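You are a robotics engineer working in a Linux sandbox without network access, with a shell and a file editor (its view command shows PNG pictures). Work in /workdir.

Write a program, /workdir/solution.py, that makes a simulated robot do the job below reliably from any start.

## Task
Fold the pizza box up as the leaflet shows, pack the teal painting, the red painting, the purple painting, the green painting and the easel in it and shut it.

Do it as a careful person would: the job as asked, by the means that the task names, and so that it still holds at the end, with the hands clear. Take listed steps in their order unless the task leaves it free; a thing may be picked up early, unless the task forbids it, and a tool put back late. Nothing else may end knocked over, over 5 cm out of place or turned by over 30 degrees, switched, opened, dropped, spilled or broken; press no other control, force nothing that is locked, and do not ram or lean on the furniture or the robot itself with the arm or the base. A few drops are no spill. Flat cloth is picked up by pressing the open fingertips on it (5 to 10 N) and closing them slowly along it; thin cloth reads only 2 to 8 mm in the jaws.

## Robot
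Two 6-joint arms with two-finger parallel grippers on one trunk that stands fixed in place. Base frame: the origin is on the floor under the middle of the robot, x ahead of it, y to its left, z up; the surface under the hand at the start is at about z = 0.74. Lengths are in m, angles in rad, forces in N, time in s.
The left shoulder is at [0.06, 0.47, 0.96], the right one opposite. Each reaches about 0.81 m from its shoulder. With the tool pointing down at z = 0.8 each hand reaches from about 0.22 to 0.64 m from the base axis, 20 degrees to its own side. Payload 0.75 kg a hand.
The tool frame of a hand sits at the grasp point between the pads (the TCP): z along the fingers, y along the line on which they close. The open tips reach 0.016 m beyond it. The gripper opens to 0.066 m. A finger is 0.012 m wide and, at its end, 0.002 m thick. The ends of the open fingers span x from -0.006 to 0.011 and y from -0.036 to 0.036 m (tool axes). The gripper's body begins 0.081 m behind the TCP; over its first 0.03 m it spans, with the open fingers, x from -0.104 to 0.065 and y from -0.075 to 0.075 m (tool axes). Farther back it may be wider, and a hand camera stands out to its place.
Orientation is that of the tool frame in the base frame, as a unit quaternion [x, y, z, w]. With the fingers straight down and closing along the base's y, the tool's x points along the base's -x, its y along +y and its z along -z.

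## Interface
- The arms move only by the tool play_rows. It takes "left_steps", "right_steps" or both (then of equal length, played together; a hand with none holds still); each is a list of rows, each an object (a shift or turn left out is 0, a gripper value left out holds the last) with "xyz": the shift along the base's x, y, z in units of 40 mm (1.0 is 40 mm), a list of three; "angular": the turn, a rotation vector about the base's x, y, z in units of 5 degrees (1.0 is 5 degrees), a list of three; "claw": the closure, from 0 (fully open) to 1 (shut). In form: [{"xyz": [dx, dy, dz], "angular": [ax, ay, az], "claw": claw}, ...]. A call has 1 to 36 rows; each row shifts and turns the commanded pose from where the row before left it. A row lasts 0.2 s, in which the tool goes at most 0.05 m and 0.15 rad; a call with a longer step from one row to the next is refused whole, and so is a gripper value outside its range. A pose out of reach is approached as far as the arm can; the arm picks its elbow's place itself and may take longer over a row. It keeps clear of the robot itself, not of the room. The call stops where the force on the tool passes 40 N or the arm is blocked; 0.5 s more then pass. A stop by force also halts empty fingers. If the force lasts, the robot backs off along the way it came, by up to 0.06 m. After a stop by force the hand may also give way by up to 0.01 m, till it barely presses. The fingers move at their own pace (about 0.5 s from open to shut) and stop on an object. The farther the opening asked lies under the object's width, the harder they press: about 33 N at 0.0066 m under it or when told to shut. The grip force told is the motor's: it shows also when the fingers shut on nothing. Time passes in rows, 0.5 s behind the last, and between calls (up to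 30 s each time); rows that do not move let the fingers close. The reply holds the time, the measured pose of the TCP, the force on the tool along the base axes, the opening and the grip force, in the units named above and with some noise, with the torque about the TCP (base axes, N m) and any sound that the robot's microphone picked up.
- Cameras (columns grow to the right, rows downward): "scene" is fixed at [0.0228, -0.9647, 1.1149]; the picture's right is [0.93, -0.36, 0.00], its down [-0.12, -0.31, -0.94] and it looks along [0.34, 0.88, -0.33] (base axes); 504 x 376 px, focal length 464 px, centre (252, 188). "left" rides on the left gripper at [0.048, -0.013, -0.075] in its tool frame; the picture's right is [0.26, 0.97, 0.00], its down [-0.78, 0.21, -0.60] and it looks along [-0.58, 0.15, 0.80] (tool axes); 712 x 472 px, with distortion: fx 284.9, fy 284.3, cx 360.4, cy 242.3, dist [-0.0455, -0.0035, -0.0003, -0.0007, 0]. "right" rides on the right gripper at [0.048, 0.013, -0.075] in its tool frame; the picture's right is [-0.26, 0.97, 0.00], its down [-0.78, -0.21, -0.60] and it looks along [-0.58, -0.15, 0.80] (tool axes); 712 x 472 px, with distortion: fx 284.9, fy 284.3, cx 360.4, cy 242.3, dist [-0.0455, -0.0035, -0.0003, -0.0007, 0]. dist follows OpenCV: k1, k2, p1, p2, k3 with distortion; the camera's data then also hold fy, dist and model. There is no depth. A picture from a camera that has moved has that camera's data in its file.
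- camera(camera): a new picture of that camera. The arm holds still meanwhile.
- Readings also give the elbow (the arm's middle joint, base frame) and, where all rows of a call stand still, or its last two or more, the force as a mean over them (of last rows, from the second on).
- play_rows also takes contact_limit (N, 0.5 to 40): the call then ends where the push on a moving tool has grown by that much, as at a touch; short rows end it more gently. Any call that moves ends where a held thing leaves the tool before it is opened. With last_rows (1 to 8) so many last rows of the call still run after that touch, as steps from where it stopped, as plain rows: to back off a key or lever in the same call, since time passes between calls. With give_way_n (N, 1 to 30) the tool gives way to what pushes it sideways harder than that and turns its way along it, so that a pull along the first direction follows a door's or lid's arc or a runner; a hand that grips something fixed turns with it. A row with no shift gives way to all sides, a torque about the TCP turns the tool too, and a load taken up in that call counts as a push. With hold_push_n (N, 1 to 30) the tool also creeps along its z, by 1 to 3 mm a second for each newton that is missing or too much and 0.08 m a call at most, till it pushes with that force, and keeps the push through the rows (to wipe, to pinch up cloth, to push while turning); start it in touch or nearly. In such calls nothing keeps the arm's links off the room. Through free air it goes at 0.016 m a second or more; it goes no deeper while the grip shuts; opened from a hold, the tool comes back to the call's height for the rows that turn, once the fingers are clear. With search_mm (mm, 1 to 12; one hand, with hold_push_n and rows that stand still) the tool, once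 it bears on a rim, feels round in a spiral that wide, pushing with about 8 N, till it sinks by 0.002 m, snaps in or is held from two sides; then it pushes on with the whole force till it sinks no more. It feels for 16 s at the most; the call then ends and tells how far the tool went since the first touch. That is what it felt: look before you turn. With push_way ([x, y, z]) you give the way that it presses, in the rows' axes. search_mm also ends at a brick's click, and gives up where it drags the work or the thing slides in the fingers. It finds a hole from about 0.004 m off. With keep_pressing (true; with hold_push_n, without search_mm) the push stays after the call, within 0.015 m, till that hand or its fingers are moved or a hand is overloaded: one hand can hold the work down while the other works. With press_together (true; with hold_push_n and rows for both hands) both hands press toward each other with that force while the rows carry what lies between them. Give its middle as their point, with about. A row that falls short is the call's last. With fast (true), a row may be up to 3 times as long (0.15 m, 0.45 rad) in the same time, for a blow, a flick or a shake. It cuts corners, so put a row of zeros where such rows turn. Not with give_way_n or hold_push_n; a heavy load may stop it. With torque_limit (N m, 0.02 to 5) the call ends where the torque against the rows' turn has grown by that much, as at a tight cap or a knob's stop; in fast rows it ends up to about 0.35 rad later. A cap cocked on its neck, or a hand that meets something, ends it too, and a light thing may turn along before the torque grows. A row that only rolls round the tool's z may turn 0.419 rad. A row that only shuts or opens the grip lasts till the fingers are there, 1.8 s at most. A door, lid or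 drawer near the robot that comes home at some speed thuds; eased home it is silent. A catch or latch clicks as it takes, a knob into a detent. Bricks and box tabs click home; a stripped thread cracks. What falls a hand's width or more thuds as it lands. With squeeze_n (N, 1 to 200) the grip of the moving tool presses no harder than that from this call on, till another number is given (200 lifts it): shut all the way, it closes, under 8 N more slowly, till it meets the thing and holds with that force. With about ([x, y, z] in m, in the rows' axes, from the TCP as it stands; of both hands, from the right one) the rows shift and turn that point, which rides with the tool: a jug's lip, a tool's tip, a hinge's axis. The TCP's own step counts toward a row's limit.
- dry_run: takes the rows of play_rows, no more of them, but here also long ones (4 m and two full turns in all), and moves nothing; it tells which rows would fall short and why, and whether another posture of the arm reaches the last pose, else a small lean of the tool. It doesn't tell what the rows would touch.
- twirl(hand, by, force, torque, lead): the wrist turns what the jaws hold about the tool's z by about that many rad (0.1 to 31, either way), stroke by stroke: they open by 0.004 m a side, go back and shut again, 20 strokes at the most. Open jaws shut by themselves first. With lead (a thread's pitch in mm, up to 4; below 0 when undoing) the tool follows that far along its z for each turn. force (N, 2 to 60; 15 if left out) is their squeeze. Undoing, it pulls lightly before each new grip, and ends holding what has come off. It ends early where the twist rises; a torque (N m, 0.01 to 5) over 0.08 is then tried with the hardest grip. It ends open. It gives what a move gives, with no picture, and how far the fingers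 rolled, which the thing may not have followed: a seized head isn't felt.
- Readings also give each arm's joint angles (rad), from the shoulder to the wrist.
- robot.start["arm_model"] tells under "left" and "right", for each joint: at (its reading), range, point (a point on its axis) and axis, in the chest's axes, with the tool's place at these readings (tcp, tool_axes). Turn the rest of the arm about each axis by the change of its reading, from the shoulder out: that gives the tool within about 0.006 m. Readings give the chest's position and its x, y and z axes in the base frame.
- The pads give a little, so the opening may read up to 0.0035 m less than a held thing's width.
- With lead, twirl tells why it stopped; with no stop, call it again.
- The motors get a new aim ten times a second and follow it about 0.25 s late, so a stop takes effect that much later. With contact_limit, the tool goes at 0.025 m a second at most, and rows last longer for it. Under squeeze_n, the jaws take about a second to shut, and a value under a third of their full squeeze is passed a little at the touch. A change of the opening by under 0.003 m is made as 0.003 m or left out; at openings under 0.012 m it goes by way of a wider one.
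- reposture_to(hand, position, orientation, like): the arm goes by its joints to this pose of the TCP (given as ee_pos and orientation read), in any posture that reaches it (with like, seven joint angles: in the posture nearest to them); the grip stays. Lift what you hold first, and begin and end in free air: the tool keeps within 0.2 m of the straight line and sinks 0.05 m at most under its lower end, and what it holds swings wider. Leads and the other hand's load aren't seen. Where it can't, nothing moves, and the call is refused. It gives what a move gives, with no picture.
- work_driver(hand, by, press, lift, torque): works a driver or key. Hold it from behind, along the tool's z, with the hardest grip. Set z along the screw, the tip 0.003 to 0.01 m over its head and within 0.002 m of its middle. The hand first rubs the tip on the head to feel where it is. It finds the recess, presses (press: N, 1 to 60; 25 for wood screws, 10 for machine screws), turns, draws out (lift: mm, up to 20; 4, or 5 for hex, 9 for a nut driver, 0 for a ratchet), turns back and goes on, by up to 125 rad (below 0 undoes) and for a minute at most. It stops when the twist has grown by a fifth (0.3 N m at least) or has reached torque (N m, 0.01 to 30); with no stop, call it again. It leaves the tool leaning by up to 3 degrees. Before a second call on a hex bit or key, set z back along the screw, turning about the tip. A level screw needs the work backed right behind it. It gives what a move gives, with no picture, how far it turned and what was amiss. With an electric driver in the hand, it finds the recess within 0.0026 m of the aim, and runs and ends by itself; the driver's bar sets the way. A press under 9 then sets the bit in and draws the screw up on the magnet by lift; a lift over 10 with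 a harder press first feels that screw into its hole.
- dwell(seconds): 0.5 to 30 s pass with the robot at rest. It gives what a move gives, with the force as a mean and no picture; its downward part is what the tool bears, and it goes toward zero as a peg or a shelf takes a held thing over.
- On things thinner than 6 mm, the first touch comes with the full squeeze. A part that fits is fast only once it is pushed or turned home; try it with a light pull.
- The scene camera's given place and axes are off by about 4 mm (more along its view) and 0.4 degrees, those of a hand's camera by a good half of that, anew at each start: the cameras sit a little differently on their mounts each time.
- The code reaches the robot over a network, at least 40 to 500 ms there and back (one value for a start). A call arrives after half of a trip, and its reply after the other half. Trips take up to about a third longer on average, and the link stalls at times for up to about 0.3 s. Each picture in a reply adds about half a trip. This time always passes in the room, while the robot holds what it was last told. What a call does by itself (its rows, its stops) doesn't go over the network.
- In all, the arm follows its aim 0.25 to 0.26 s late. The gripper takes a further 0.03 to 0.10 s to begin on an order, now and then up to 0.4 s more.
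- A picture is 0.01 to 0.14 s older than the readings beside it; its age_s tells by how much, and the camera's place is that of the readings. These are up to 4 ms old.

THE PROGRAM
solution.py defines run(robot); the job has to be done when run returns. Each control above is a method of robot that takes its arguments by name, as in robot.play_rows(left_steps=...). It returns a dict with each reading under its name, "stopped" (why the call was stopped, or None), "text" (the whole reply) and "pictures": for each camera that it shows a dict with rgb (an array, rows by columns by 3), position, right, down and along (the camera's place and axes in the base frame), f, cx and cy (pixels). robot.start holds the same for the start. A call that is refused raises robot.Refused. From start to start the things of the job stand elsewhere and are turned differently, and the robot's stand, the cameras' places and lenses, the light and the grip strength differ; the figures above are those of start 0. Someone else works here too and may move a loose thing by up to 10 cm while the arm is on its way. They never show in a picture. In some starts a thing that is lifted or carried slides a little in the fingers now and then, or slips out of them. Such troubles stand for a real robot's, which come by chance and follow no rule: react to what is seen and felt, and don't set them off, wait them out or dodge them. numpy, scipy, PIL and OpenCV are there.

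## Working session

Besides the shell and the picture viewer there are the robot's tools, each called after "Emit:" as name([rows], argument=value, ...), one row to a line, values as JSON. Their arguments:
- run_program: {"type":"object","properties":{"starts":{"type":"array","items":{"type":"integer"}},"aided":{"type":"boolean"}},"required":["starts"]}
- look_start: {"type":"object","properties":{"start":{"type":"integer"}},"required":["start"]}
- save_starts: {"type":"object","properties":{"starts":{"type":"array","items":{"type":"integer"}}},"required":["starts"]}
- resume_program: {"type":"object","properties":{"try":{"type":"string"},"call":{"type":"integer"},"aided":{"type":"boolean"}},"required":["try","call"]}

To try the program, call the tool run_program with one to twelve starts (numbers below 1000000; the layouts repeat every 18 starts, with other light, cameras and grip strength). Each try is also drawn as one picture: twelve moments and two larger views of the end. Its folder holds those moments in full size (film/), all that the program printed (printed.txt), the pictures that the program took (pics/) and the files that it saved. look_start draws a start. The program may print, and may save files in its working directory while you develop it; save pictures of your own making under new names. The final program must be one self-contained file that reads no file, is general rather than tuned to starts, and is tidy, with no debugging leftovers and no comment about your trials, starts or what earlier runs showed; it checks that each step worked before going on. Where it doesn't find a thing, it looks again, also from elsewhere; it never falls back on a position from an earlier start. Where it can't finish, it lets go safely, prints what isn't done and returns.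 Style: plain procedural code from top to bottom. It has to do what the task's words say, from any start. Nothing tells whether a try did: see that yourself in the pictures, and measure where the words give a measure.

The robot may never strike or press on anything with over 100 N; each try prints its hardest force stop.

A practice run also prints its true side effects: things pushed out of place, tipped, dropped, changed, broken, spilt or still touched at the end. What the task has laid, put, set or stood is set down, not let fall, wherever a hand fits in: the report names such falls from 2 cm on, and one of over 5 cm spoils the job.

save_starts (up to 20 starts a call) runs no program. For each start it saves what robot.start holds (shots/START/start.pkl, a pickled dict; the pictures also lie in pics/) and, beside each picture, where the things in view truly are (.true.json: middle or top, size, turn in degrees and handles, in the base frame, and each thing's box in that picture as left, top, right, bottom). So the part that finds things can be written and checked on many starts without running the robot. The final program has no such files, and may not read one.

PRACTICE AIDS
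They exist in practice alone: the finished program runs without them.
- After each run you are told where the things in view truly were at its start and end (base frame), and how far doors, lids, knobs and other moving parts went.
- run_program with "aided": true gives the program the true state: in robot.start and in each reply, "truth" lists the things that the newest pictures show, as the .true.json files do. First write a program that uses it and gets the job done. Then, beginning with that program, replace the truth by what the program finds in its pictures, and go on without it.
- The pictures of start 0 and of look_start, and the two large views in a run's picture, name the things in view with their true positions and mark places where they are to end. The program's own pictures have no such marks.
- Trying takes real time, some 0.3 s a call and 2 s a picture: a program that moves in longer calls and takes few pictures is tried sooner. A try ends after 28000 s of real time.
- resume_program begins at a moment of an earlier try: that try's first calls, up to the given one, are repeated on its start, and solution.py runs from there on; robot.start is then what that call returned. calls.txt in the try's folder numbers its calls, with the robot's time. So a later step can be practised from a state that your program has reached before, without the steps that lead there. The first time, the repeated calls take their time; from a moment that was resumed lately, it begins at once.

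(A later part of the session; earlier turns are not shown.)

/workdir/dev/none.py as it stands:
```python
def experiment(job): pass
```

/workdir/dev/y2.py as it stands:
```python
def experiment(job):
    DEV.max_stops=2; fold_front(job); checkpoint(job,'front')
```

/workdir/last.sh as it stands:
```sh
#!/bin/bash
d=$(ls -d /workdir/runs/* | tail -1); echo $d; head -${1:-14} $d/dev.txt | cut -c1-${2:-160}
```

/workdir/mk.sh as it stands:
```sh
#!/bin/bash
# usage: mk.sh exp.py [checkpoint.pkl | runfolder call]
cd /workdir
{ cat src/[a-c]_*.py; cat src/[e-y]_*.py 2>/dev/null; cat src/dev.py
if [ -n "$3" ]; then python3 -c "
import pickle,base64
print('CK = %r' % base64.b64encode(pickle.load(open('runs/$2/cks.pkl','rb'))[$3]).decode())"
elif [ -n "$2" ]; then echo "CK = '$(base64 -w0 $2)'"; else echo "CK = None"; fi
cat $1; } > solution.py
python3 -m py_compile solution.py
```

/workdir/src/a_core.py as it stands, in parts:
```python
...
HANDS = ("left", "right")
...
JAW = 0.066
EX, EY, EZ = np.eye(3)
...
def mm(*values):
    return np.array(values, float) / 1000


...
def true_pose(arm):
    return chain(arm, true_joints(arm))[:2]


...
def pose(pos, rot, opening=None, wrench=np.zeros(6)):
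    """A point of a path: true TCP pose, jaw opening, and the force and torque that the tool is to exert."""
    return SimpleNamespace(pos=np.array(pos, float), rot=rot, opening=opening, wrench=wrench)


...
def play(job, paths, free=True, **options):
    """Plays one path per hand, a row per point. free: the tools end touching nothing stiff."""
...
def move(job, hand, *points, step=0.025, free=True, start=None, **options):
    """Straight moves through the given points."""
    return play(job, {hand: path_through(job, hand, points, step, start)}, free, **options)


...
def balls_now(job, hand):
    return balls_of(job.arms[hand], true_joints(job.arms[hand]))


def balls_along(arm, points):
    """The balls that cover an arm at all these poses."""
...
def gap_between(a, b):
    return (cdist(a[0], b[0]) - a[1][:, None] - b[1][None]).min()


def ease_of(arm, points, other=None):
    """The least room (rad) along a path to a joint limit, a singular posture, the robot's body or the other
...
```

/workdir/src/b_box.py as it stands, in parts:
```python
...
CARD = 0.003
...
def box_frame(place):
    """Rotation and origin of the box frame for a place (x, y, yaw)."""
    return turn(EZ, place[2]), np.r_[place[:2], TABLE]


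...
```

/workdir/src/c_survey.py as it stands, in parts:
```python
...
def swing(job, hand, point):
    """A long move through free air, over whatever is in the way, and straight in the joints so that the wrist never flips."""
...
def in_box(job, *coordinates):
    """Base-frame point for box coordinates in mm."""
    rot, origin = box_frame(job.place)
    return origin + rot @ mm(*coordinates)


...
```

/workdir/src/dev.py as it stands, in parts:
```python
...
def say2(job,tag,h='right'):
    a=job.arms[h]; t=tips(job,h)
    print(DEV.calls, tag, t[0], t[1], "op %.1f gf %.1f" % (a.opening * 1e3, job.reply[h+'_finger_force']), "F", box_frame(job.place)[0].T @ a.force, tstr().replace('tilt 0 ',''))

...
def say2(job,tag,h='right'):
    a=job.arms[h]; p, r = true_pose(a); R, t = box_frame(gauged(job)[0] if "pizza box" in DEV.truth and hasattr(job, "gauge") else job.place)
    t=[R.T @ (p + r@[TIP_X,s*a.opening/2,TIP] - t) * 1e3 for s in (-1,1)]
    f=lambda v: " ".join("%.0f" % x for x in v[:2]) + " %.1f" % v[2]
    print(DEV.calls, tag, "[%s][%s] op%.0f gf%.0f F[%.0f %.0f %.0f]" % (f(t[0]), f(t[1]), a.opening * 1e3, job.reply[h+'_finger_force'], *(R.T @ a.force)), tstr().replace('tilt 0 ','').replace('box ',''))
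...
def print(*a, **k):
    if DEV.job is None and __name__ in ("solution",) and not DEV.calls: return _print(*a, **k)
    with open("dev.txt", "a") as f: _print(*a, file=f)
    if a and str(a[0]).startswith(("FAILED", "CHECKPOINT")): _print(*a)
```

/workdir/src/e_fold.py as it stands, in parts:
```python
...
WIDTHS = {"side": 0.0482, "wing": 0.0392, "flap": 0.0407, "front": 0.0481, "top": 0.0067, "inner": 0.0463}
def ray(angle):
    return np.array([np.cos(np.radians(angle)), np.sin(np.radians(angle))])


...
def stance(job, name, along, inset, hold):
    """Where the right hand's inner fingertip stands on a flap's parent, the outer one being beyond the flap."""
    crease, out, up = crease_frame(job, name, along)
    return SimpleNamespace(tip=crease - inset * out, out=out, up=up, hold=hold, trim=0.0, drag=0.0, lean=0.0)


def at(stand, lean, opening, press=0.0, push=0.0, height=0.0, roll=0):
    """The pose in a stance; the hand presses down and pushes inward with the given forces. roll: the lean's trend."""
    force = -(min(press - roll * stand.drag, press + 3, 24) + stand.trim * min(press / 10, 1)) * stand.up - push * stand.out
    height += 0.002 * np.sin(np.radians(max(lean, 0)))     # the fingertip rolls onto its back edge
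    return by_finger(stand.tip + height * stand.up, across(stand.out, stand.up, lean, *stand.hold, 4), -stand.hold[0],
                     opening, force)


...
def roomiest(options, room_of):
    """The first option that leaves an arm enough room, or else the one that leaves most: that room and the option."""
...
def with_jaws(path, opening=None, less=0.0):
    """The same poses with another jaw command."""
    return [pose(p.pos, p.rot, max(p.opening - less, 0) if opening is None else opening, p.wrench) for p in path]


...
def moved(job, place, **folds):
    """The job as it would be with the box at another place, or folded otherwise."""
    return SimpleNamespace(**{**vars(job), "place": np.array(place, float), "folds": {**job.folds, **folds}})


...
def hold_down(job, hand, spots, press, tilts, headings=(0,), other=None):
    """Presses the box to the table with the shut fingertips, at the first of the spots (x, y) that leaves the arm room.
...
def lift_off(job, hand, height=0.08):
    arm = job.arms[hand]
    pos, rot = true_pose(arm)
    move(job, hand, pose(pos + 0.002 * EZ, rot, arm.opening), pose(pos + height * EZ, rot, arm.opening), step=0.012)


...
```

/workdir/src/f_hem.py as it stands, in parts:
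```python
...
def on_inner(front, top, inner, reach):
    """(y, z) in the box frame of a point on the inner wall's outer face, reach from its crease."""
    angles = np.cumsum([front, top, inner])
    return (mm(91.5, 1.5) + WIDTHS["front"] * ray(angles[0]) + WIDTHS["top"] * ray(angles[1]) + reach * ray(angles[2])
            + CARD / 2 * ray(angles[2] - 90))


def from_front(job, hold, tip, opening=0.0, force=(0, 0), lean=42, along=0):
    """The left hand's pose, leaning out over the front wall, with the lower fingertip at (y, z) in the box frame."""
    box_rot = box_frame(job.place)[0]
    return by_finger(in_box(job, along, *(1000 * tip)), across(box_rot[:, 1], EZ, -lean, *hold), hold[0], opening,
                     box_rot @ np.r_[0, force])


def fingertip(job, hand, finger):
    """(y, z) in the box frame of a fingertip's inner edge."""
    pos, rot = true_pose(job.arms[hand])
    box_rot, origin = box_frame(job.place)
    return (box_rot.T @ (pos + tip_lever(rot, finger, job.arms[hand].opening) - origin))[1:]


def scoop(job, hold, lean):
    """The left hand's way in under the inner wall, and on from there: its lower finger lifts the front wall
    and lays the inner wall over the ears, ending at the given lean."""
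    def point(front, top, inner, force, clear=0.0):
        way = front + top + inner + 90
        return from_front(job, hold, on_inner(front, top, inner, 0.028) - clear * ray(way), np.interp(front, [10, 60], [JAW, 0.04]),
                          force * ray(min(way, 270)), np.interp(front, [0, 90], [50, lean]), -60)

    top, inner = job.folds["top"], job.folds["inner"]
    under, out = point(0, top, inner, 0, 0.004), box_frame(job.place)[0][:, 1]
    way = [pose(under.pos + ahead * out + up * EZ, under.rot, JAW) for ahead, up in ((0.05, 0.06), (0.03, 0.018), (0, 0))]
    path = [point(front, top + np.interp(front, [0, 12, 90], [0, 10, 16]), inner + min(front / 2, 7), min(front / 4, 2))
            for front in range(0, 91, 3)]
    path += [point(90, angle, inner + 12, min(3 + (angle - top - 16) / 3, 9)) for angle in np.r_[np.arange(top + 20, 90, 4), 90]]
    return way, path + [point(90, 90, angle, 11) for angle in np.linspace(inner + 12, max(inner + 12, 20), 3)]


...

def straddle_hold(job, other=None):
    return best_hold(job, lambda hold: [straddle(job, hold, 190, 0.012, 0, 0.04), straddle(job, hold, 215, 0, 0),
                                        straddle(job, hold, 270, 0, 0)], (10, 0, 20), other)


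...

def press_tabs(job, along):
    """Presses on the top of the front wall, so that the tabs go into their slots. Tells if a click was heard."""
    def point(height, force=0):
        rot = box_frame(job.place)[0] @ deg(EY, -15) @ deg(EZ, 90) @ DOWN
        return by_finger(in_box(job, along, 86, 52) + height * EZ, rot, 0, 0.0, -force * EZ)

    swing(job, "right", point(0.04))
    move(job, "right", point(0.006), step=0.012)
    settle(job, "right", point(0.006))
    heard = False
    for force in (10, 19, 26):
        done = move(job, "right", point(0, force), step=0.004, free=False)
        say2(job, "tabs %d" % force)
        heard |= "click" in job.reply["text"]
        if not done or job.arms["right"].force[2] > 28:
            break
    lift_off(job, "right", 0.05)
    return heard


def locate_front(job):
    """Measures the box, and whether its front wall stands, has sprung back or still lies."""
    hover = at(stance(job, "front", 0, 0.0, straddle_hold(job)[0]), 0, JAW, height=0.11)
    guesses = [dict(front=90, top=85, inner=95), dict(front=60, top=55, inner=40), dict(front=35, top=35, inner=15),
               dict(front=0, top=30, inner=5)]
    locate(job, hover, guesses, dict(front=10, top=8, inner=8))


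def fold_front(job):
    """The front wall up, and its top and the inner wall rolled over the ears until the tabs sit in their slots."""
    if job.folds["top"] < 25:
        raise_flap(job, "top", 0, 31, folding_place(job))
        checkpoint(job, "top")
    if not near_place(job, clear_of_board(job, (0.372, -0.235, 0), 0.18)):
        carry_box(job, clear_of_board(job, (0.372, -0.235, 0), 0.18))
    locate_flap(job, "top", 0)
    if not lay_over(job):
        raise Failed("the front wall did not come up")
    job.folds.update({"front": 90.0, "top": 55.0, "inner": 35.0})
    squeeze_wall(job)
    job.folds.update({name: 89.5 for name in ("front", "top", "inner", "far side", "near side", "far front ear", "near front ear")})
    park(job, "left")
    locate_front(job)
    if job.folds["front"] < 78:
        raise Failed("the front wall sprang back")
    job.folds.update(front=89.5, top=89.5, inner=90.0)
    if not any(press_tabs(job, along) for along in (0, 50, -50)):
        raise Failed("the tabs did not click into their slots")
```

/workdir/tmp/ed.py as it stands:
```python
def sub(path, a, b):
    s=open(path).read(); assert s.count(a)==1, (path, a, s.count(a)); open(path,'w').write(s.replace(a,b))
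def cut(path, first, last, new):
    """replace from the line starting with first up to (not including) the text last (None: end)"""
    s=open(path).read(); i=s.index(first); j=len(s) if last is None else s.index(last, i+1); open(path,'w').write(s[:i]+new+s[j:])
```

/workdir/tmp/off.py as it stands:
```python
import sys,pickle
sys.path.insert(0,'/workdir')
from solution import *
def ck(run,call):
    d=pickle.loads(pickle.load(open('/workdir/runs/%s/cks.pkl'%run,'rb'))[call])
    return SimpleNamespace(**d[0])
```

```bash
cd /workdir; ./last.sh 40
```

```text
/workdir/runs/083_start0
310 locate 372 -234 y0 err [-0.1 -0.9  0.1] n56 s0.95 d1.1 fs 81/80 ns 81/81 t 31/31
313 hold ((-10, -35), 20, 0) -0.04 [-8 -34 4.9][-8 -34 4.9] op0 gf23 F[1 2 20] 365 -240 y0 t0 | s80,81 fe81,84 be83,83 F0,31,1
scoop (1, 0) 42 0.14186833638140106
315 start [-59 130 65.0][-59 173 14.7] op66 gf0 F[-4 8 4] 365 -240 y0 t0 | s80,81 fe81,84 be83,83 F0,31,1
316 over [-58 112 89.0][-59 153 43.7] op61 gf1 F[0 1 -8] 365 -240 y0 t0 | s80,81 fe81,84 be83,83 F13,49,5
317 over [-56 92 106.3][-56 126 70.6] op49 gf1 F[-6 12 2] 365 -240 y0 t0 | s80,81 fe81,84 be83,83 F35,56,7
318 over [-53 66 107.7][-54 95 80.1] op40 gf1 F[-6 13 4] 365 -240 y0 t0 | s80,81 fe81,84 be83,83 F51,65,9
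319 over [-53 36 98.4][-54 65 71.8] op40 gf0 F[-5 14 6] 365 -240 y0 t0 | s80,80 fe81,85 be83,83 F71,73,10
320 over [-53 33 79.7][-54 62 53.7] op39 gf0 F[-6 17 15] 365 -240 y0 t0 | s90,90 fe81,93 be83,83 F67,91,20
321 over [-53 31 77.7][-54 60 51.7] op39 gf0 F[1 4 20] 365 -240 y0 t0 | s90,90 fe81,98 be83,83 F70,85,27
straddle (1, 20) -0.05880375862263733
325 211 [44 56 38.3][47 104 41.1] op48 gf33 F[9 9 14] 358 -238 y-1 t0 | s91,91 fe89,89 be83,83 F79,54,72
  STOP 326 stopped in row 5 (left hand): the force on the tool passed its limit at 40 N (the readings
  STOP 327 stopped in row 19 (right hand): the force on the tool passed its limit at 40 N (the readin
  STOP 328 stopped in row 3 (right hand): the force on the tool passed its limit at 44 N (the reading
FAILED 
```

```bash
cd /workdir; ls runs/083_start0/film; python3 - <<'E'
import cv2,glob,numpy as np
f=sorted(glob.glob('runs/083_start0/film/*'))
ims=[cv2.imread(x) for x in f]
print([i.shape for i in ims])
ims=[cv2.resize(i[60:300,110:400],None,fx=1.6,fy=1.6) for i in ims if i.shape[0]==376][-6:]
cv2.imwrite('tmp/a.png',np.vstack([np.hstack(ims[:3]),np.hstack(ims[3:])]))
E
```

```text
00_0s.png
01_24s.png
02_83s.png
03_112s.png
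04_144s.png
05_205s.png
06_259s.png
07_370s.png
08_466s.png
09_581s.png
10_799s.png
11_862s.png
[(400, 640, 3), (400, 640, 3), (400, 640, 3), (400, 640, 3), (400, 640, 3), (400, 640, 3), (400, 640, 3), (400, 640, 3), (400, 640, 3), (400, 640, 3), (400, 640, 3), (400, 640, 3)]Traceback (most recent call last):
  File "<stdin>", line 6, in <module>
    return _nx.concatenate(arrs, 1, dtype=dtype, casting=casting)
           ~~~~~~~~~~~~~~~^^^^^^^^^^^^^^^^^^^^^^^^^^^^^^^^^^^^^^^
ValueError: need at least one array to concatenate
```

View /workdir/tmp/a.png

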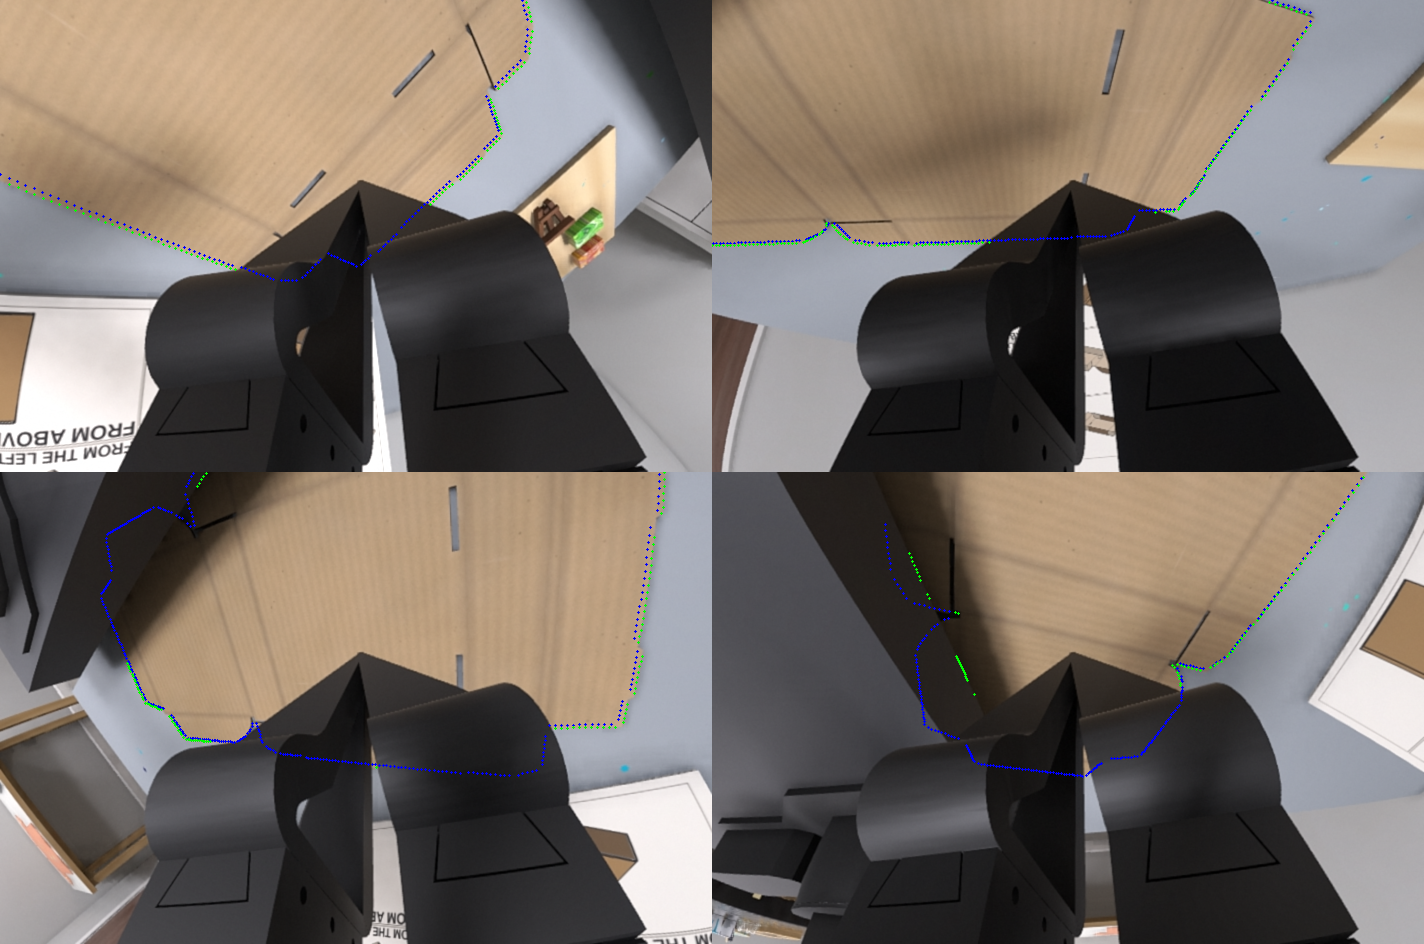

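View /workdir/runs/083_start0/film/11_862s.png

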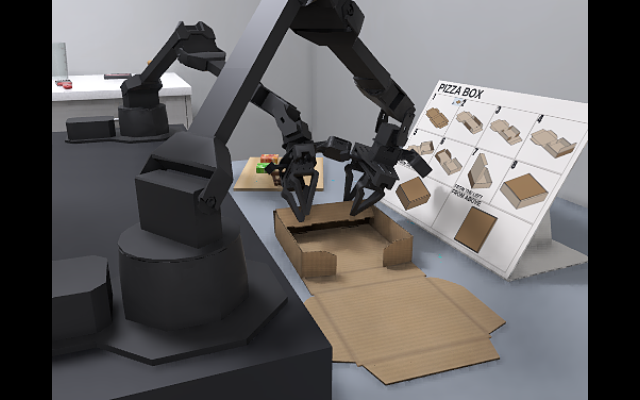

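```bash
cd /workdir; cat > tmp/t8.py <<'E'
import sys; sys.path.insert(0,'/workdir/tmp')
from off import *
np.set_printoptions(precision=0)
for c in (323,324,325,326):
    job=ck('083_start0',c); R,t=box_frame(job.place)
    a,b=balls_now(job,'left'),balls_now(job,'right')
    D=cdist(a[0],b[0])-a[1][:,None]-b[1][None]; i,j=np.unravel_index(D.argmin(),D.shape)
    print(c,'gap %.0f'%(D.min()*1e3),i,j,R.T@(a[0][i]-t)*1e3,R.T@(b[0][j]-t)*1e3,job.arms['left'].force,job.arms['right'].force)
for h in HANDS:
    print(h); print((balls_now(job,h)[0][:10]-t)@R*1e3)
E
python3 tmp/t8.py
```

```text
323 gap 11 7 2 [ 27. 136. 154.] [ 94. 127. 176.] [ 2. -3. 11.] [ 4. -0.  4.]
324 gap -8 7 5 [ 26. 135. 154.] [ 26.  86. 160.] [ 1. -3. 11.] [ 3. -0.  3.]
325 gap -3 7 2 [ 26. 135. 154.] [ 79. 128. 135.] [ 4. -7. 13.] [ 9.  9. 14.]
326 gap -3 7 5 [ 19. 140. 157.] [ 18.  85. 147.] [-8. 15.  3.] [-2.  0.  2.]
left
[[ -71.   66.   62.]
 [ -66.   90.   91.]
 [ -63.  163.   95.]
 [ -66.   78.  164.]
 [ -64.  120.  129.]
 [-116.  121.  128.]
 [ -13.  141.  157.]
 [  19.  140.  157.]
 [ -63.  149.  165.]
 [ -61.  187.  211.]]
right
[[ 34.  90.  52.]
 [ 50.  86.  85.]
 [ 73. 136. 135.]
 [ 62.  27. 127.]
 [ 67.  81. 131.]
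 [ 18.  85. 147.]
 [126.  74. 147.]
 [156.  72. 136.]
 [ 83.  77. 174.]
 [103.  71. 230.]]
```

```bash
cd /workdir; python3 - <<'E'
import sys; sys.path.insert(0,'tmp')
from ed import *
cut('src/f_hem.py', 'def scoop(', 'def straddle_hold(', '''def scoop(job, hold):
    """The left hand's way in under the inner wall, and its path from there, on which the lower finger lifts the front wall."""
    def point(front, force, clear=0.0):
        folds = front, top + np.interp(front, [0, 12, 75], [0, 14, 38]), inner + min(front / 2, 7)
        return from_front(job, hold, on_inner(*folds, 0.028) - clear * ray(sum(folds) + 90), JAW, force * ray(sum(folds) + 90), 50, -60)

    top, inner = job.folds["top"], job.folds["inner"]
    under, out = point(0, 0, 0.004), box_frame(job.place)[0][:, 1]
    way = [pose(under.pos + ahead * out + up * EZ, under.rot, JAW) for ahead, up in ((0.05, 0.06), (0.03, 0.018), (0, 0))]
    return way, [point(front, min(front / 4, 3)) for front in range(0, 73, 3)]


def lay(job, hold, lean):
    """The left hand's way to the raised inner wall, and its path from there: the upper finger lays that wall over the ears,
    and the lower one keeps the front wall upright."""
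    def point(folds, force, clear=0.0):
        way, opening = ray(sum(folds) + 90), mm(27) / ray(lean)[0]
        upper = on_inner(*folds, 0.02) - clear * way
        return from_front(job, hold, upper + opening * ray(-lean), opening[0], force * way, lean, -62)

    rest = np.array([job.folds[name] for name in ("front", "top", "inner")])
    path = [point(rest + t * ([90, 90, 5] - rest), min(12 * t, 3 + 5 * t)) for t in np.linspace(0, 1, 25)]
    return [point(rest, 0, 0.05), point(rest, 0, 0.012)], path + [point((90, 90, inner), 10) for inner in (10, 14, 14)]


def straddle(job, hold, angle, gap, press, height=0.0):
    """The right hand's pose with one fingertip on the inner wall, which has turned by angle in all, and the other
    finger before the front wall."""
    tip, lean = on_inner(90, 90, angle - 180, np.interp(angle, [190, 215], [0.03, 0.036])), np.interp(angle, [190, 225], [-8, 10])
    stand, span = stance(job, "front", 48, 0, hold), mm(93, 50) - tip
    stand.tip = in_box(job, 48, *(1000 * tip))
    opening = max(span @ ray(lean) - 0.087 * max(span @ ray(lean + 90), 0), span[0] / ray(lean)[0]) + gap
    return at(stand, lean, opening, press, height=height)


''')
E
./mk.sh dev/none.py; cat > tmp/t9.py <<'E'
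import sys; sys.path.insert(0,'/workdir/tmp')
from off import *
import itertools
job=ck('083_start0',310); L,R=job.arms['left'],job.arms['right']
for place in ((0.372,-0.235,0),(0.372,-0.275,0),(0.372,-0.275,8),(0.372,-0.2,0)):
    j=moved(job,(place[0],place[1],np.radians(place[2])),front=40,top=41,inner=2); print(place)
    ro={}
    for hold in itertools.product((1,-1),(-20,-10,0,10,20)):
        pts=[straddle(j, hold, 190, 0.012, 0, 0.04), straddle(j, hold, 190, 0.012, 0),straddle(j, hold, 211, 0, 0)]
        e=ease_of(R,pts+[straddle(j, hold, 270, 0, 0)])
        if e>0: ro[hold]=e,balls_along(R,pts)
    print('  right',{k:round(float(v[0]),2) for k,v in ro.items()})
    res=[]
    for sign,pitch,lean in itertools.product((1,-1),(-24,-12,0,12,24),(35,42,49,56)):
        way,path=lay(j,(sign,pitch),lean); e=ease_of(L,way+path[::6]+path[-1:])
        if e<0: continue
        b=balls_along(L,path[-1:])
        g,h=max((gap_between(b,v[1]),k) for k,v in ro.items())
        res.append((round(float(min(e,g*8)),2),sign,pitch,lean,round(float(e),2),round(g*1e3),h,{k:round(gap_between(b,v[1])*1e3) for k,v in ro.items() if abs(k[1])<15}))
    for r in sorted(res,reverse=True)[:5]: print('  ',*r)
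    print('  scoop',{(s,p):round(float(ease_of(L,sum(scoop(moved(j,j.place,front=0,top=31,inner=0),(s,p)),[])[::3])),2) for s in (1,-1) for p in (-12,0,12)})
E
python3 tmp/t9.py
```

```text
(0.372, -0.235, 0)
  right {(1, -20): 0.2, (1, -10): 0.41, (1, 0): 0.5, (1, 10): 0.42, (1, 20): 0.31, (-1, -20): 0.34, (-1, -10): 0.42, (-1, 0): 0.45, (-1, 10): 0.39, (-1, 20): 0.18}
   0.22 -1 0 35 0.22 28 (-1, -20) {(1, -10): -8, (1, 0): -7, (1, 10): 0, (-1, -10): 3, (-1, 0): -20, (-1, 10): -45}
   0.17 1 0 56 0.24 22 (1, 20) {(1, -10): -6, (1, 0): 0, (1, 10): 10, (-1, -10): 5, (-1, 0): -4, (-1, 10): -7}
   0.11 1 -24 56 0.11 75 (1, 20) {(1, -10): 32, (1, 0): 43, (1, 10): 56, (-1, -10): 43, (-1, 0): 21, (-1, 10): 4}
   0.11 -1 -12 35 0.12 13 (-1, -20) {(1, -10): -16, (1, 0): -9, (1, 10): -4, (-1, -10): -9, (-1, 0): -29, (-1, 10): -46}
   0.1 1 0 49 0.25 12 (1, 20) {(1, -10): -23, (1, 0): -15, (1, 10): -2, (-1, -10): -8, (-1, 0): -20, (-1, 10): -24}
  scoop {(1, -12): 0.01, (1, 0): 0.28, (1, 12): 0.21, (-1, -12): -1.21, (-1, 0): -1.35, (-1, 12): -1.72}
(0.372, -0.275, 0)
  right {(1, -20): 0.13, (1, -10): 0.35, (1, 0): 0.5, (1, 10): 0.5, (1, 20): 0.4, (-1, -20): 0.29, (-1, -10): 0.34, (-1, 0): 0.36, (-1, 10): 0.33, (-1, 20): 0.11}
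   0.12 1 0 56 0.12 22 (1, 20) {(1, -10): -6, (1, 0): 0, (1, 10): 10, (-1, -10): 5, (-1, 0): -4, (-1, 10): -7}
   0.1 1 0 49 0.12 12 (1, 20) {(1, -10): -23, (1, 0): -15, (1, 10): -2, (-1, -10): -8, (-1, 0): -20, (-1, 10): -24}
   0.09 1 -12 35 0.09 20 (1, 20) {(1, -10): -19, (1, 0): -3, (1, 10): 14, (-1, -10): 6, (-1, 0): -14, (-1, 10): -39}
   0.08 1 -24 35 0.08 44 (1, 20) {(1, -10): 12, (1, 0): 27, (1, 10): 32, (-1, -10): 11, (-1, 0): 4, (-1, 10): -19}
   0.06 1 0 42 0.08 7 (1, 20) {(1, -10): -36, (1, 0): -25, (1, 10): -9, (-1, -10): -16, (-1, 0): -31, (-1, 10): -38}
  scoop {(1, -12): -0.01, (1, 0): 0.14, (1, 12): -1.04, (-1, -12): -1.11, (-1, 0): -1.2, (-1, 12): -1.51}
(0.372, -0.275, 8)
  right {(1, -20): 0.1, (1, -10): 0.35, (1, 0): 0.5, (1, 10): 0.5, (1, 20): 0.41, (-1, -20): 0.2, (-1, -10): 0.23, (-1, 0): 0.23, (-1, 10): 0.25, (-1, 20): 0.08}
   0.08 1 0 56 0.08 22 (1, 20) {(1, -10): -6, (1, 0): 0, (1, 10): 10, (-1, -10): 5, (-1, 0): -4, (-1, 10): -7}
   0.08 1 0 49 0.08 12 (1, 20) {(1, -10): -23, (1, 0): -15, (1, 10): -2, (-1, -10): -8, (-1, 0): -20, (-1, 10): -24}
   0.06 1 0 42 0.09 7 (1, 20) {(1, -10): -36, (1, 0): -25, (1, 10): -9, (-1, -10): -16, (-1, 0): -31, (-1, 10): -38}
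   0.05 1 -12 35 0.05 20 (1, 20) {(1, -10): -19, (1, 0): -3, (1, 10): 14, (-1, -10): 6, (-1, 0): -14, (-1, 10): -39}
   0.04 1 -24 42 0.04 54 (1, 20) {(1, -10): 21, (1, 0): 36, (1, 10): 44, (-1, -10): 30, (-1, 0): 6, (-1, 10): -16}
  scoop {(1, -12): -0.11, (1, 0): 0.09, (1, 12): 0.06, (-1, -12): -1.12, (-1, 0): -1.24, (-1, 12): -1.19}
(0.372, -0.2, 0)
  right {(1, -20): 0.27, (1, -10): 0.46, (1, 0): 0.42, (1, 10): 0.34, (1, 20): 0.22, (-1, -20): 0.25, (-1, -10): 0.36, (-1, 0): 0.44, (-1, 10): 0.44, (-1, 20): 0.25}
   0.2 1 -24 56 0.2 75 (1, 20) {(1, -10): 32, (1, 0): 43, (1, 10): 56, (-1, -10): 43, (-1, 0): 21, (-1, 10): 4}
   0.17 1 0 56 0.31 22 (1, 20) {(1, -10): -6, (1, 0): 0, (1, 10): 10, (-1, -10): 5, (-1, 0): -4, (-1, 10): -7}
   0.16 1 -12 56 0.16 47 (1, 20) {(1, -10): 10, (1, 0): 20, (1, 10): 33, (-1, -10): 27, (-1, 0): 8, (-1, 10): -4}
   0.1 1 0 49 0.26 12 (1, 20) {(1, -10): -23, (1, 0): -15, (1, 10): -2, (-1, -10): -8, (-1, 0): -20, (-1, 10): -24}
   0.06 1 0 42 0.27 7 (1, 20) {(1, -10): -36, (1, 0): -25, (1, 10): -9, (-1, -10): -16, (-1, 0): -31, (-1, 10): -38}
  scoop {(1, -12): 0.01, (1, 0): 0.29, (1, 12): 0.33, (-1, -12): -1.29, (-1, 0): -1.45, (-1, 12): -1.82}
```

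```bash
cd /workdir; python3 - <<'E'
import sys; sys.path.insert(0,'tmp')
from ed import *
cut('src/f_hem.py', 'def scoop(', 'def press_tabs(', '''def scoop(job, lean):
    """The left hand's way in under the inner wall, and its path from there: the lower finger lifts the front wall
    and lays the inner wall over the ears, ending at the given lean."""
    def point(folds, force, clear=0.0):
        way, share = ray(min(sum(folds) + 90, 270)), np.clip((sum(folds) - 70) / 90, 0, 1)
        return from_front(job, (1, -10 * share), on_inner(*folds, 0.028) - clear * way, JAW - 0.026 * share, force * way,
                          50 + share * (lean - 50), -68)

    top, inner = job.folds["top"], job.folds["inner"]
    under, out = point((0, top, inner), 0, 0.004), box_frame(job.place)[0][:, 1]
    way = [pose(under.pos + ahead * out + up * EZ, under.rot, JAW) for ahead, up in ((0.05, 0.06), (0.03, 0.018), (0, 0))]
    stages = np.array([(0, top, inner, 0), (12, top + 14, inner + 5, 2), (72, max(top + 10, 70), inner + 8, 4), (74, 86, inner + 14, 8),
                       (74, 86, max(inner + 14, 24), 9)])
    return way, [point(stage[:3], stage[3]) for a, b, count in zip(stages, stages[1:], (6, 21, 8, 4)) for stage in np.linspace(a, b, count)]


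def lay_over(job):
    """While the right hand holds the floor down, the left one lays the inner wall over the ears and keeps it there.
    Tells if its fingertip has come to rest on that wall."""
    def room_of(lean):
        way, path = scoop(job, lean)
        return ease_of(job.arms["left"], way + path[::5] + path[-1:])

    room, lean = roomiest((44, 50, 56), room_of)
    print("scoop", lean, room)
    way, path = scoop(job, lean)
    hold_down(job, "right", [(-10, -35)], 22, (20,))
    swing(job, "left", way[0])
    move(job, "left", *way[1:], step=0.012)
    say2(job, "start", "left")
    for i in range(0, len(path), 10):
        play(job, {"left": path[i:i + 10]}, free=False)
        say2(job, "over", "left")
    lift_off(job, "right", 0.09)
    return fingertip(job, "left", 1)[1] > 0.043


def straddle(job, angle, gap, press, height=0.0):
    """The right hand's pose with one fingertip on the inner wall, which has turned by angle in all, and the other
    finger before the front wall. At first the hand leans away from the left one."""
    front, lean, pitch, reach = (np.interp(angle, [185, 205, 230], values)
                                 for values in ((74, 80, 90), (-12, -4, 10), (20, 20, 8), (0.029, 0.031, 0.036)))
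    tip = on_inner(front, 88, angle - front - 88, reach)
    span = mm(91.5, 1.5) + WIDTHS["front"] * ray(front) + CARD / 2 * ray(front - 90) - tip
    stand = stance(job, "front", 50, 0, (1, pitch))
    stand.tip = in_box(job, 50, *(1000 * tip))
    opening = max(span @ ray(lean) - 0.087 * max(span @ ray(lean + 90), 0), span[0] / ray(lean)[0]) + gap
    return at(stand, lean, opening, press, height=height)


def squeeze_wall(job):
    """The right hand takes the inner wall over from the left, and draws it against the front wall."""
    def turning(first, last, gaps, press):
        return {"right": [straddle(job, angle, np.interp(angle, [first, last - 5], gaps), min(angle - 182, press))
                          for angle in np.r_[np.arange(first, last, 2.5), last, last]]}

    swing(job, "right", straddle(job, 185, 0.02, 0, 0.045))
    move(job, "right", straddle(job, 185, 0.02, 0, 0.008), step=0.012)
    say2(job, "above")
    play(job, turning(185, 205, (0.018, 0), 8), free=False, squeeze_n=25)
    say2(job, "205")
    print("gap", gap_between(balls_now(job, "left"), balls_now(job, "right")))
    pos, rot = true_pose(job.arms["left"])
    move(job, "left", pose(pos + 0.008 * EZ, rot), pose(pos + 0.02 * EZ - 0.08 * rot[:, 2], rot), step=0.012)
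    say2(job, "left off")
    for a, b in ((205, 230), (230, 250), (250, 271)):
        play(job, turning(a, b, (-0.002, -0.002), 8), free=False)
        say2(job, "%d" % b)
    play(job, {"right": with_jaws([straddle(job, 270, 0, 8)] * 5, 0)}, free=False, squeeze_n=200)
    say2(job, "shut")
    pos, rot = true_pose(job.arms["right"])
    play(job, {"right": [pose(pos, rot, opening) for opening in (0.014, 0.02, 0.03, 0.045, 0.045)]}, free=False)
    lift_off(job, "right")


''')
sub('src/f_hem.py', 'straddle_hold(job)[0])', '(1, 0))')
sub('src/f_hem.py', '''{"front": 90.0, "top": 55.0, "inner": 35.0}''', '''{"front": 74.0, "top": 86.0, "inner": 24.0}''')
E
./mk.sh dev/y2.py 082_start0 308
```

```text
(no output)
```

Emit:
resume_program(try="082_start0", call=308, aided=true)

```text
start 0: the program ran to its end; ended at 860 s after 19 calls; force stops 3, the hardest at 50 N; side effects: art box inner is still touched; picture: runs/084_start0/film.png
truly, at the start (base frame, m): pizza box middle [0.319, -0.186, 0.741], turned 158.0 degrees; teal painting middle [0.472, 0.347, 0.757], turned 159.0 degrees; pizza box inside top [0.319, -0.187, 0.743], turned 158.0 degrees; red painting middle [0.388, 0.38, 0.757], turned 160.0 degrees; purple painting middle [0.438, 0.259, 0.757], turned 157.0 degrees; green painting middle [0.354, 0.291, 0.757], turned 161.0 degrees; easel middle [0.362, 0.186, 0.758], turned 159.0 degrees; pizza box right front ear middle [0.251, -0.032, 0.741], turned to -0.0 degrees (shut 90.0, open 0.0); pizza box inner wall middle [0.382, -0.028, 0.741], turned to 0.0 degrees (shut 90.0, open 0.0); pizza box wall top middle [0.372, -0.053, 0.741], turned to -0.0 degrees (shut 90.0, open 0.0); pizza box front wall middle [0.362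, -0.078, 0.741], turned to -0.0 degrees (shut 90.0, open 0.0); pizza box right side middle [0.207, -0.141, 0.741], turned to 0.0 degrees (shut 90.0, open 0.0); pizza box left front ear middle [0.475, -0.122, 0.741], turned to -0.0 degrees (shut 90.0, open 0.0); mini painting board middle [0.396, 0.275, 0.744], turned 159.0 degrees; pizza box left side middle [0.431, -0.231, 0.741], turned to 0.0 degrees (shut 90.0, open 0.0); pizza box right back ear middle [0.165, -0.248, 0.741], turned to 0.0 degrees (shut 90.0, open 0.0)
truly, at the end (base frame, m): pizza box middle [0.367, -0.243, 0.741], turned 180.0 degrees; teal painting middle [0.472, 0.347, 0.757], turned 159.0 degrees; pizza box inside top [0.367, -0.245, 0.743], turned 180.0 degrees; red painting middle [0.388, 0.38, 0.757], turned 160.0 degrees; purple painting middle [0.438, 0.259, 0.757], turned 157.0 degrees; green painting middle [0.354, 0.291, 0.757], turned 161.0 degrees; easel middle [0.362, 0.186, 0.758], turned 159.0 degrees; pizza box left front ear middle [0.435, -0.154, 0.766], turned to 87.3 degrees (shut 90.0, open 0.0); pizza box inner wall middle [0.367, -0.146, 0.788], turned to 35.0 degrees (shut 90.0, open 0.0); pizza box wall top middle [0.368, -0.121, 0.779], turned to 83.6 degrees (shut 90.0, open 0.0); pizza box front wall middle [0.368, -0.135, 0.759], turned to 47.0 degrees (shut 90.0, open 0.0); pizza box left side middle [0.464, -0.244, 0.766], turned to 90.0 degrees (shut 90.0, open 0.0); pizza box right front ear middle [0.3, -0.153, 0.766], turned to 87.1 degrees (shut 90.0, open 0.0); pizza box right side middle [0.271, -0.243, 0.766], turned to 90.0 degrees (shut 90.0, open 0.0); pizza box left back ear middle [0.437, -0.335, 0.765], turned to 83.2 degrees (shut 90.0, open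 0.0); box leaflet middle [0.636, -0.214, 0.873], turned -88.0 degrees
truly, parts that move: pizza box right front ear turns from 90 (shut) to 0 (open) degrees: -0 at the start, -0 to 100.3 on the way, 87.1 at the end; pizza box inner wall turns from 90 (shut) to 0 (open) degrees: 0 at the start, 0 to 36.3 on the way, 35 at the end; pizza box wall top turns from 90 (shut) to 0 (open) degrees: -0 at the start, -0 to 97.9 on the way, 83.6 at the end; pizza box front wall turns from 90 (shut) to 0 (open) degrees: -0 at the start, -0 to 66 on the way, 47 at the end; pizza box right side turns from 90 (shut) to 0 (open) degrees: 0 at the start, 0 to 90.1 on the way, 90 at the end; pizza box left front ear turns from 90 (shut) to 0 (open) degrees: -0 at the start, -0 to 101.9 on the way, 87.3 at the end; pizza box left side turns from 90 (shut) to 0 (open) degrees: 0 at the start, 0 to 90.1 on the way, 90 at the end; pizza box right back ear turns from 90 (shut) to 0 (open) degrees: 0 at the start, 0 to 82.8 on the way, 82.8 at the end
FAILED
```

```bash
cd /workdir; ./last.sh 40
```

```text
/workdir/runs/084_start0
310 locate 372 -234 y0 err [-0.2 -0.8  0.1] n54 s0.95 d1.1 fs 81/80 ns 81/81 t 31/31
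scoop 44 0.19346987969591486
313 hold ((-10, -35), 20, 0) -0.04 [-6 -35 4.9][-6 -35 4.9] op0 gf23 F[3 1 21] 365 -239 y0 t0 | s80,81 fe81,84 be83,83 F0,31,1
315 start [-66 130 65.9][-67 173 15.3] op66 gf0 F[-3 8 5] 365 -239 y0 t0 | s80,81 fe81,84 be83,83 F0,31,1
316 over [-65 107 95.0][-66 150 44.9] op66 gf0 F[2 1 -8] 365 -239 y0 t0 | s80,81 fe81,84 be83,83 F13,52,5
317 over [-59 73 109.7][-59 108 72.0] op51 gf0 F[-4 11 4] 365 -239 y0 t0 | s80,81 fe81,84 be83,83 F45,64,8
318 over [-59 49 95.1][-59 79 65.8] op42 gf0 F[-4 11 8] 365 -239 y0 t0 | s80,81 fe81,84 be83,83 F63,81,9
319 over [-59 45 82.5][-59 74 54.5] op40 gf0 F[-1 8 17] 365 -240 y-1 t0 | s90,90 fe81,94 be83,83 F63,98,11
322 above [46 70 59.0][49 126 46.9] op58 gf0 F[1 0 3] 365 -240 y-1 t0 | s90,90 fe102,100 be83,83 F65,98,11
323 205 [46 72 53.2][49 110 51.0] op39 gf6 F[3 4 22] 366 -239 y0 t0 | s90,90 fe102,100 be83,83 F66,84,29
gap 0.013212004179459082
324 left off [46 72 53.2][49 110 51.0] op39 gf6 F[2 2 21] 366 -239 y0 t0 | s90,90 fe102,100 be83,83 F66,84,29
  STOP 325 stopped in row 11 (right hand): the force on the tool passed its limit at 47 N (the readin
325 230 [45 76 55.7][48 108 60.6] op33 gf0 F[-7 -4 3] 366 -241 y0 t0 | s89,89 fe92,91 be83,83 F61,86,26
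  STOP 326 stopped in row 3 (right hand): the force on the tool passed its limit at 49 N (the reading
326 250 [45 76 53.4][49 118 61.4] op43 gf0 F[-3 -1 3] 366 -244 y0 t0 | s90,90 fe90,90 be83,83 F60,80,36
  STOP 327 stopped in row 3 (right hand): the force on the tool passed its limit at 50 N (the reading
FAILED 
```

```bash
cd /workdir; python3 - <<'E'
import sys; sys.path.insert(0,'tmp')
from ed import *
cut('src/f_hem.py', 'def scoop(', 'def squeeze_wall(', '''def scoop(job):
    """The left hand's way in under the inner wall, and its path from there, on which the lower finger lifts the front wall."""
    def point(folds, force, clear=0.0):
        way = ray(sum(folds) + 90)
        return from_front(job, (1, 0), on_inner(*folds, 0.027) - clear * way, JAW, force * way, 50, -40)

    top, inner = job.folds["top"], job.folds["inner"]
    under, out = point((0, top, inner), 0, 0.004), box_frame(job.place)[0][:, 1]
    way = [pose(under.pos + ahead * out + up * EZ, under.rot, JAW) for ahead, up in ((0.05, 0.06), (0.03, 0.018), (0, 0))]
    stages = np.array([(0, top, inner, 0), (12, top + 18, inner + 5, 2), (70, max(top + 20, 70), inner + 8, 4)])
    return way, [point(stage[:3], stage[3]) for a, b, count in zip(stages, stages[1:], (7, 20)) for stage in np.linspace(a, b, count)]


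def lay(job, lean):
    """The left hand's main poses as its upper finger lays the inner wall over the ears, while the lower one
    pushes the front wall upright."""
    def point(y, z, opening, force, pitch):
        return from_front(job, (1, pitch), mm(y, z) + opening * ray(-lean), opening, force, lean, -68)

    wide, narrow = mm(32, 28) / ray(lean)[0]
    return [point(175, 64, wide, (0, 0), 0), point(120, 64, wide, (-3, 0), -4), point(61, 65, wide, (-7, -2), -10),
            point(65, 50, narrow, (-5, -6), -10), point(65, 46, narrow, (-3, -10), -10)]


def lay_over(job):
    """While the right hand holds the floor down, the left one lays the inner wall over the ears and keeps it there.
    Tells if its upper fingertip has come to rest on that wall."""
    room, lean = roomiest((41, 45, 49), lambda lean: ease_of(job.arms["left"], lay(job, lean)))
    print("scoop", lean, room)
    hold_down(job, "right", [(-10, -35)], 22, (20,))
    if job.folds["front"] < 22:
        way, path = scoop(job)
        swing(job, "left", way[0])
        move(job, "left", *way[1:], step=0.012)
        say2(job, "start", "left")
        play(job, {"left": path}, free=False)
        say2(job, "scooped", "left")
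        move(job, "left", from_front(job, (1, 0), mm(150, 66), JAW, lean=50, along=-40),
             from_front(job, (1, 0), mm(215, 62), JAW, lean=50, along=-50), lay(job, lean)[0], step=0.008)
    else:
        swing(job, "left", lay(job, lean)[0])
    say2(job, "back", "left")
    for p in lay(job, lean)[1:]:
        move(job, "left", p, step=0.003, free=False)
        say2(job, "over", "left")
    lift_off(job, "right", 0.09)
    return fingertip(job, "left", -1)[1] > 0.041


def straddle(job, angle, gap, press, height=0.0):
    """The right hand's pose with one fingertip on the inner wall, which has turned by angle in all, and the other
    finger before the front wall. At first the hand leans away from the left one."""
    lean, pitch, reach = (np.interp(angle, [185, 205, 230], values) for values in ((-12, -3, 10), (20, 20, 8), (0.032, 0.034, 0.036)))
    tip = on_inner(90, 90, angle - 180, reach)
    stand, span = stance(job, "front", 48, 0, (1, pitch)), mm(93, 50) - tip
    stand.tip = in_box(job, 48, *(1000 * tip))
    opening = max(span @ ray(lean) - 0.087 * max(span @ ray(lean + 90), 0), span[0] / ray(lean)[0]) + gap
    return at(stand, lean, opening, press, height=height)


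''')
sub('src/f_hem.py', '''{"front": 74.0, "top": 86.0, "inner": 24.0}''', '''{"front": 90.0, "top": 65.0, "inner": 30.0}''')
sub('src/f_hem.py', '''    move(job, "left", pose(pos + 0.008 * EZ, rot), pose(pos + 0.02 * EZ - 0.08 * rot[:, 2], rot), step=0.012)''',
'''    move(job, "left", pose(pos + 0.005 * EZ - 0.004 * rot[:, 2], rot), pose(pos + 0.01 * EZ - 0.09 * rot[:, 2], rot), step=0.012)''')
E
sed -i 's/max_stops=2/max_stops=0/' dev/y2.py; ./mk.sh dev/y2.py 082_start0 308
```

```text
(no output)
```

Emit:
resume_program(try="082_start0", call=308, aided=true)

```text
start 0: the program ran to its end; ended at 873 s after 20 calls; force stops 0; side effects: art box front is still touched; art box inner is still touched; picture: runs/085_start0/film.png
truly, at the start (base frame, m): pizza box middle [0.319, -0.186, 0.741], turned 158.0 degrees; teal painting middle [0.472, 0.347, 0.757], turned 159.0 degrees; pizza box inside top [0.319, -0.187, 0.743], turned 158.0 degrees; red painting middle [0.388, 0.38, 0.757], turned 160.0 degrees; purple painting middle [0.438, 0.259, 0.757], turned 157.0 degrees; green painting middle [0.354, 0.291, 0.757], turned 161.0 degrees; easel middle [0.362, 0.186, 0.758], turned 159.0 degrees; pizza box right front ear middle [0.251, -0.032, 0.741], turned to -0.0 degrees (shut 90.0, open 0.0); pizza box inner wall middle [0.382, -0.028, 0.741], turned to 0.0 degrees (shut 90.0, open 0.0); pizza box wall top middle [0.372, -0.053, 0.741], turned to -0.0 degrees (shut 90.0, open 0.0); pizza box front wall middle [0.362, -0.078, 0.741], turned to -0.0 degrees (shut 90.0, open 0.0); pizza box right side middle [0.207, -0.141, 0.741], turned to 0.0 degrees (shut 90.0, open 0.0); pizza box left front ear middle [0.475, -0.122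, 0.741], turned to -0.0 degrees (shut 90.0, open 0.0); mini painting board middle [0.396, 0.275, 0.744], turned 159.0 degrees; pizza box left side middle [0.431, -0.231, 0.741], turned to 0.0 degrees (shut 90.0, open 0.0); pizza box right back ear middle [0.165, -0.248, 0.741], turned to 0.0 degrees (shut 90.0, open 0.0)
truly, at the end (base frame, m): pizza box middle [0.363, -0.244, 0.742], turned 179.0 degrees; teal painting middle [0.472, 0.347, 0.757], turned 159.0 degrees; pizza box inside top [0.363, -0.246, 0.743], turned 179.0 degrees; red painting middle [0.388, 0.38, 0.757], turned 160.0 degrees; purple painting middle [0.438, 0.259, 0.757], turned 157.0 degrees; green painting middle [0.354, 0.291, 0.757], turned 161.0 degrees; easel middle [0.362, 0.186, 0.758], turned 159.0 degrees; pizza box inner wall middle [0.365, -0.166, 0.768], turned to 82.5 degrees (shut 90.0, open 0.0); pizza box front wall middle [0.365, -0.152, 0.766], turned to 89.8 degrees (shut 90.0, open 0.0); pizza box wall top middle [0.365, -0.156, 0.79], turned to 81.8 degrees (shut 90.0, open 0.0); pizza box left side middle [0.46, -0.245, 0.766], turned to 88.7 degrees (shut 90.0, open 0.0); pizza box right side middle [0.266, -0.243, 0.766], turned to 88.7 degrees (shut 90.0, open 0.0); pizza box left back ear middle [0.432, -0.336, 0.766], turned to 83.2 degrees (shut 90.0, open 0.0); pizza box back wall middle [0.362, -0.36, 0.741], turned to 0.0 degrees (shut 90.0, open 0.0); pizza box right back ear middle [0.292, -0.335, 0.766], turned to 82.7 degrees (shut 90.0, open 0.0); box leaflet middle [0.636, -0.214, 0.873], turned -88.0 degrees
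truly, parts that move: pizza box right front ear turns from 90 (shut) to 0 (open) degrees: -0 at the start, -0 to 111.1 on the way, 90.5 at the end; pizza box inner wall turns from 90 (shut) to 0 (open) degrees: 0 at the start, 0 to 82.5 on the way, 82.5 at the end; pizza box wall top turns from 90 (shut) to 0 (open) degrees: -0 at the start, -0 to 90.4 on the way, 81.8 at the end; pizza box front wall turns from 90 (shut) to 0 (open) degrees: -0 at the start, -0 to 92.8 on the way, 89.8 at the end; pizza box right side turns from 90 (shut) to 0 (open) degrees: 0 at the start, 0 to 91.7 on the way, 88.7 at the end; pizza box left front ear turns from 90 (shut) to 0 (open) degrees: -0 at the start, -0 to 107.9 on the way, 90.5 at the end; pizza box left side turns from 90 (shut) to 0 (open) degrees: 0 at the start, 0 to 91.7 on the way, 88.7 at the end; pizza box right back ear turns from 90 (shut) to 0 (open) degrees: 0 at the start, 0 to 82.8 on the way, 82.7 at the end
FAILED
```

```bash
cd /workdir; ./last.sh 40
```

```text
/workdir/runs/085_start0
310 locate 372 -234 y0 err [-0.2 -0.8  0.1] n54 s0.96 d1.1 fs 81/80 ns 81/81 t 31/31
scoop 41 0.15860364707274674
313 hold ((-10, -35), 20, 0) -0.04 [-7 -34 4.9][-7 -34 4.9] op0 gf23 F[4 4 22] 365 -239 y0 t0 | s80,81 fe81,84 be83,83 F0,31,1
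315 start [-39 129 64.5][-39 172 14.0] op66 gf0 F[-4 6 4] 365 -239 y0 t0 | s80,81 fe81,84 be83,83 F0,31,1
316 scooped [-32 42 118.2][-33 84 67.7] op66 gf0 F[-5 13 5] 365 -239 y0 t0 | s80,81 fe81,84 be83,83 F62,76,9
317 back [-66 174 63.7][-67 205 35.7] op42 gf0 F[-4 7 3] 365 -239 y0 t0 | s80,81 fe81,84 be83,83 F28,41,2
318 over [-63 120 69.5][-64 151 41.4] op42 gf0 F[-5 9 4] 365 -239 y0 t0 | s80,81 fe81,84 be83,83 F45,56,3
319 over [-60 58 77.7][-61 90 48.8] op43 gf1 F[-5 18 5] 365 -240 y0 t0 | s78,80 fe81,105 be83,83 F93,46,2
320 over [-60 63 62.4][-61 91 36.6] op38 gf3 F[-2 9 10] 365 -240 y0 t0 | s80,80 fe81,111 be83,83 F93,63,5
321 over [-60 64 53.6][-61 93 28.1] op38 gf4 F[-0 2 10] 365 -240 y0 t0 | s87,87 fe81,110 be83,83 F89,81,9
324 above [43 53 57.5][47 113 44.9] op61 gf0 F[0 -0 3] 365 -240 y0 t0 | s91,91 fe108,108 be83,83 F87,90,9
325 205 [43 57 48.1][47 98 45.9] op41 gf2 F[1 2 20] 366 -238 y0 t0 | s92,92 fe106,106 be83,83 F87,90,14
gap 0.03732813723543449
326 left off [43 57 47.6][46 97 45.4] op41 gf2 F[-1 0 19] 366 -238 y0 t0 | s92,92 fe105,105 be83,83 F87,88,16
327 230 [43 62 31.2][46 96 37.4] op34 gf2 F[2 3 7] 366 -238 y0 t0 | s86,91 fe93,97 be83,83 F91,55,82
  STOP 328 stopped in row 10 (right hand): the held thing left the tool; the commanded pose is now th
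FAILED 
```

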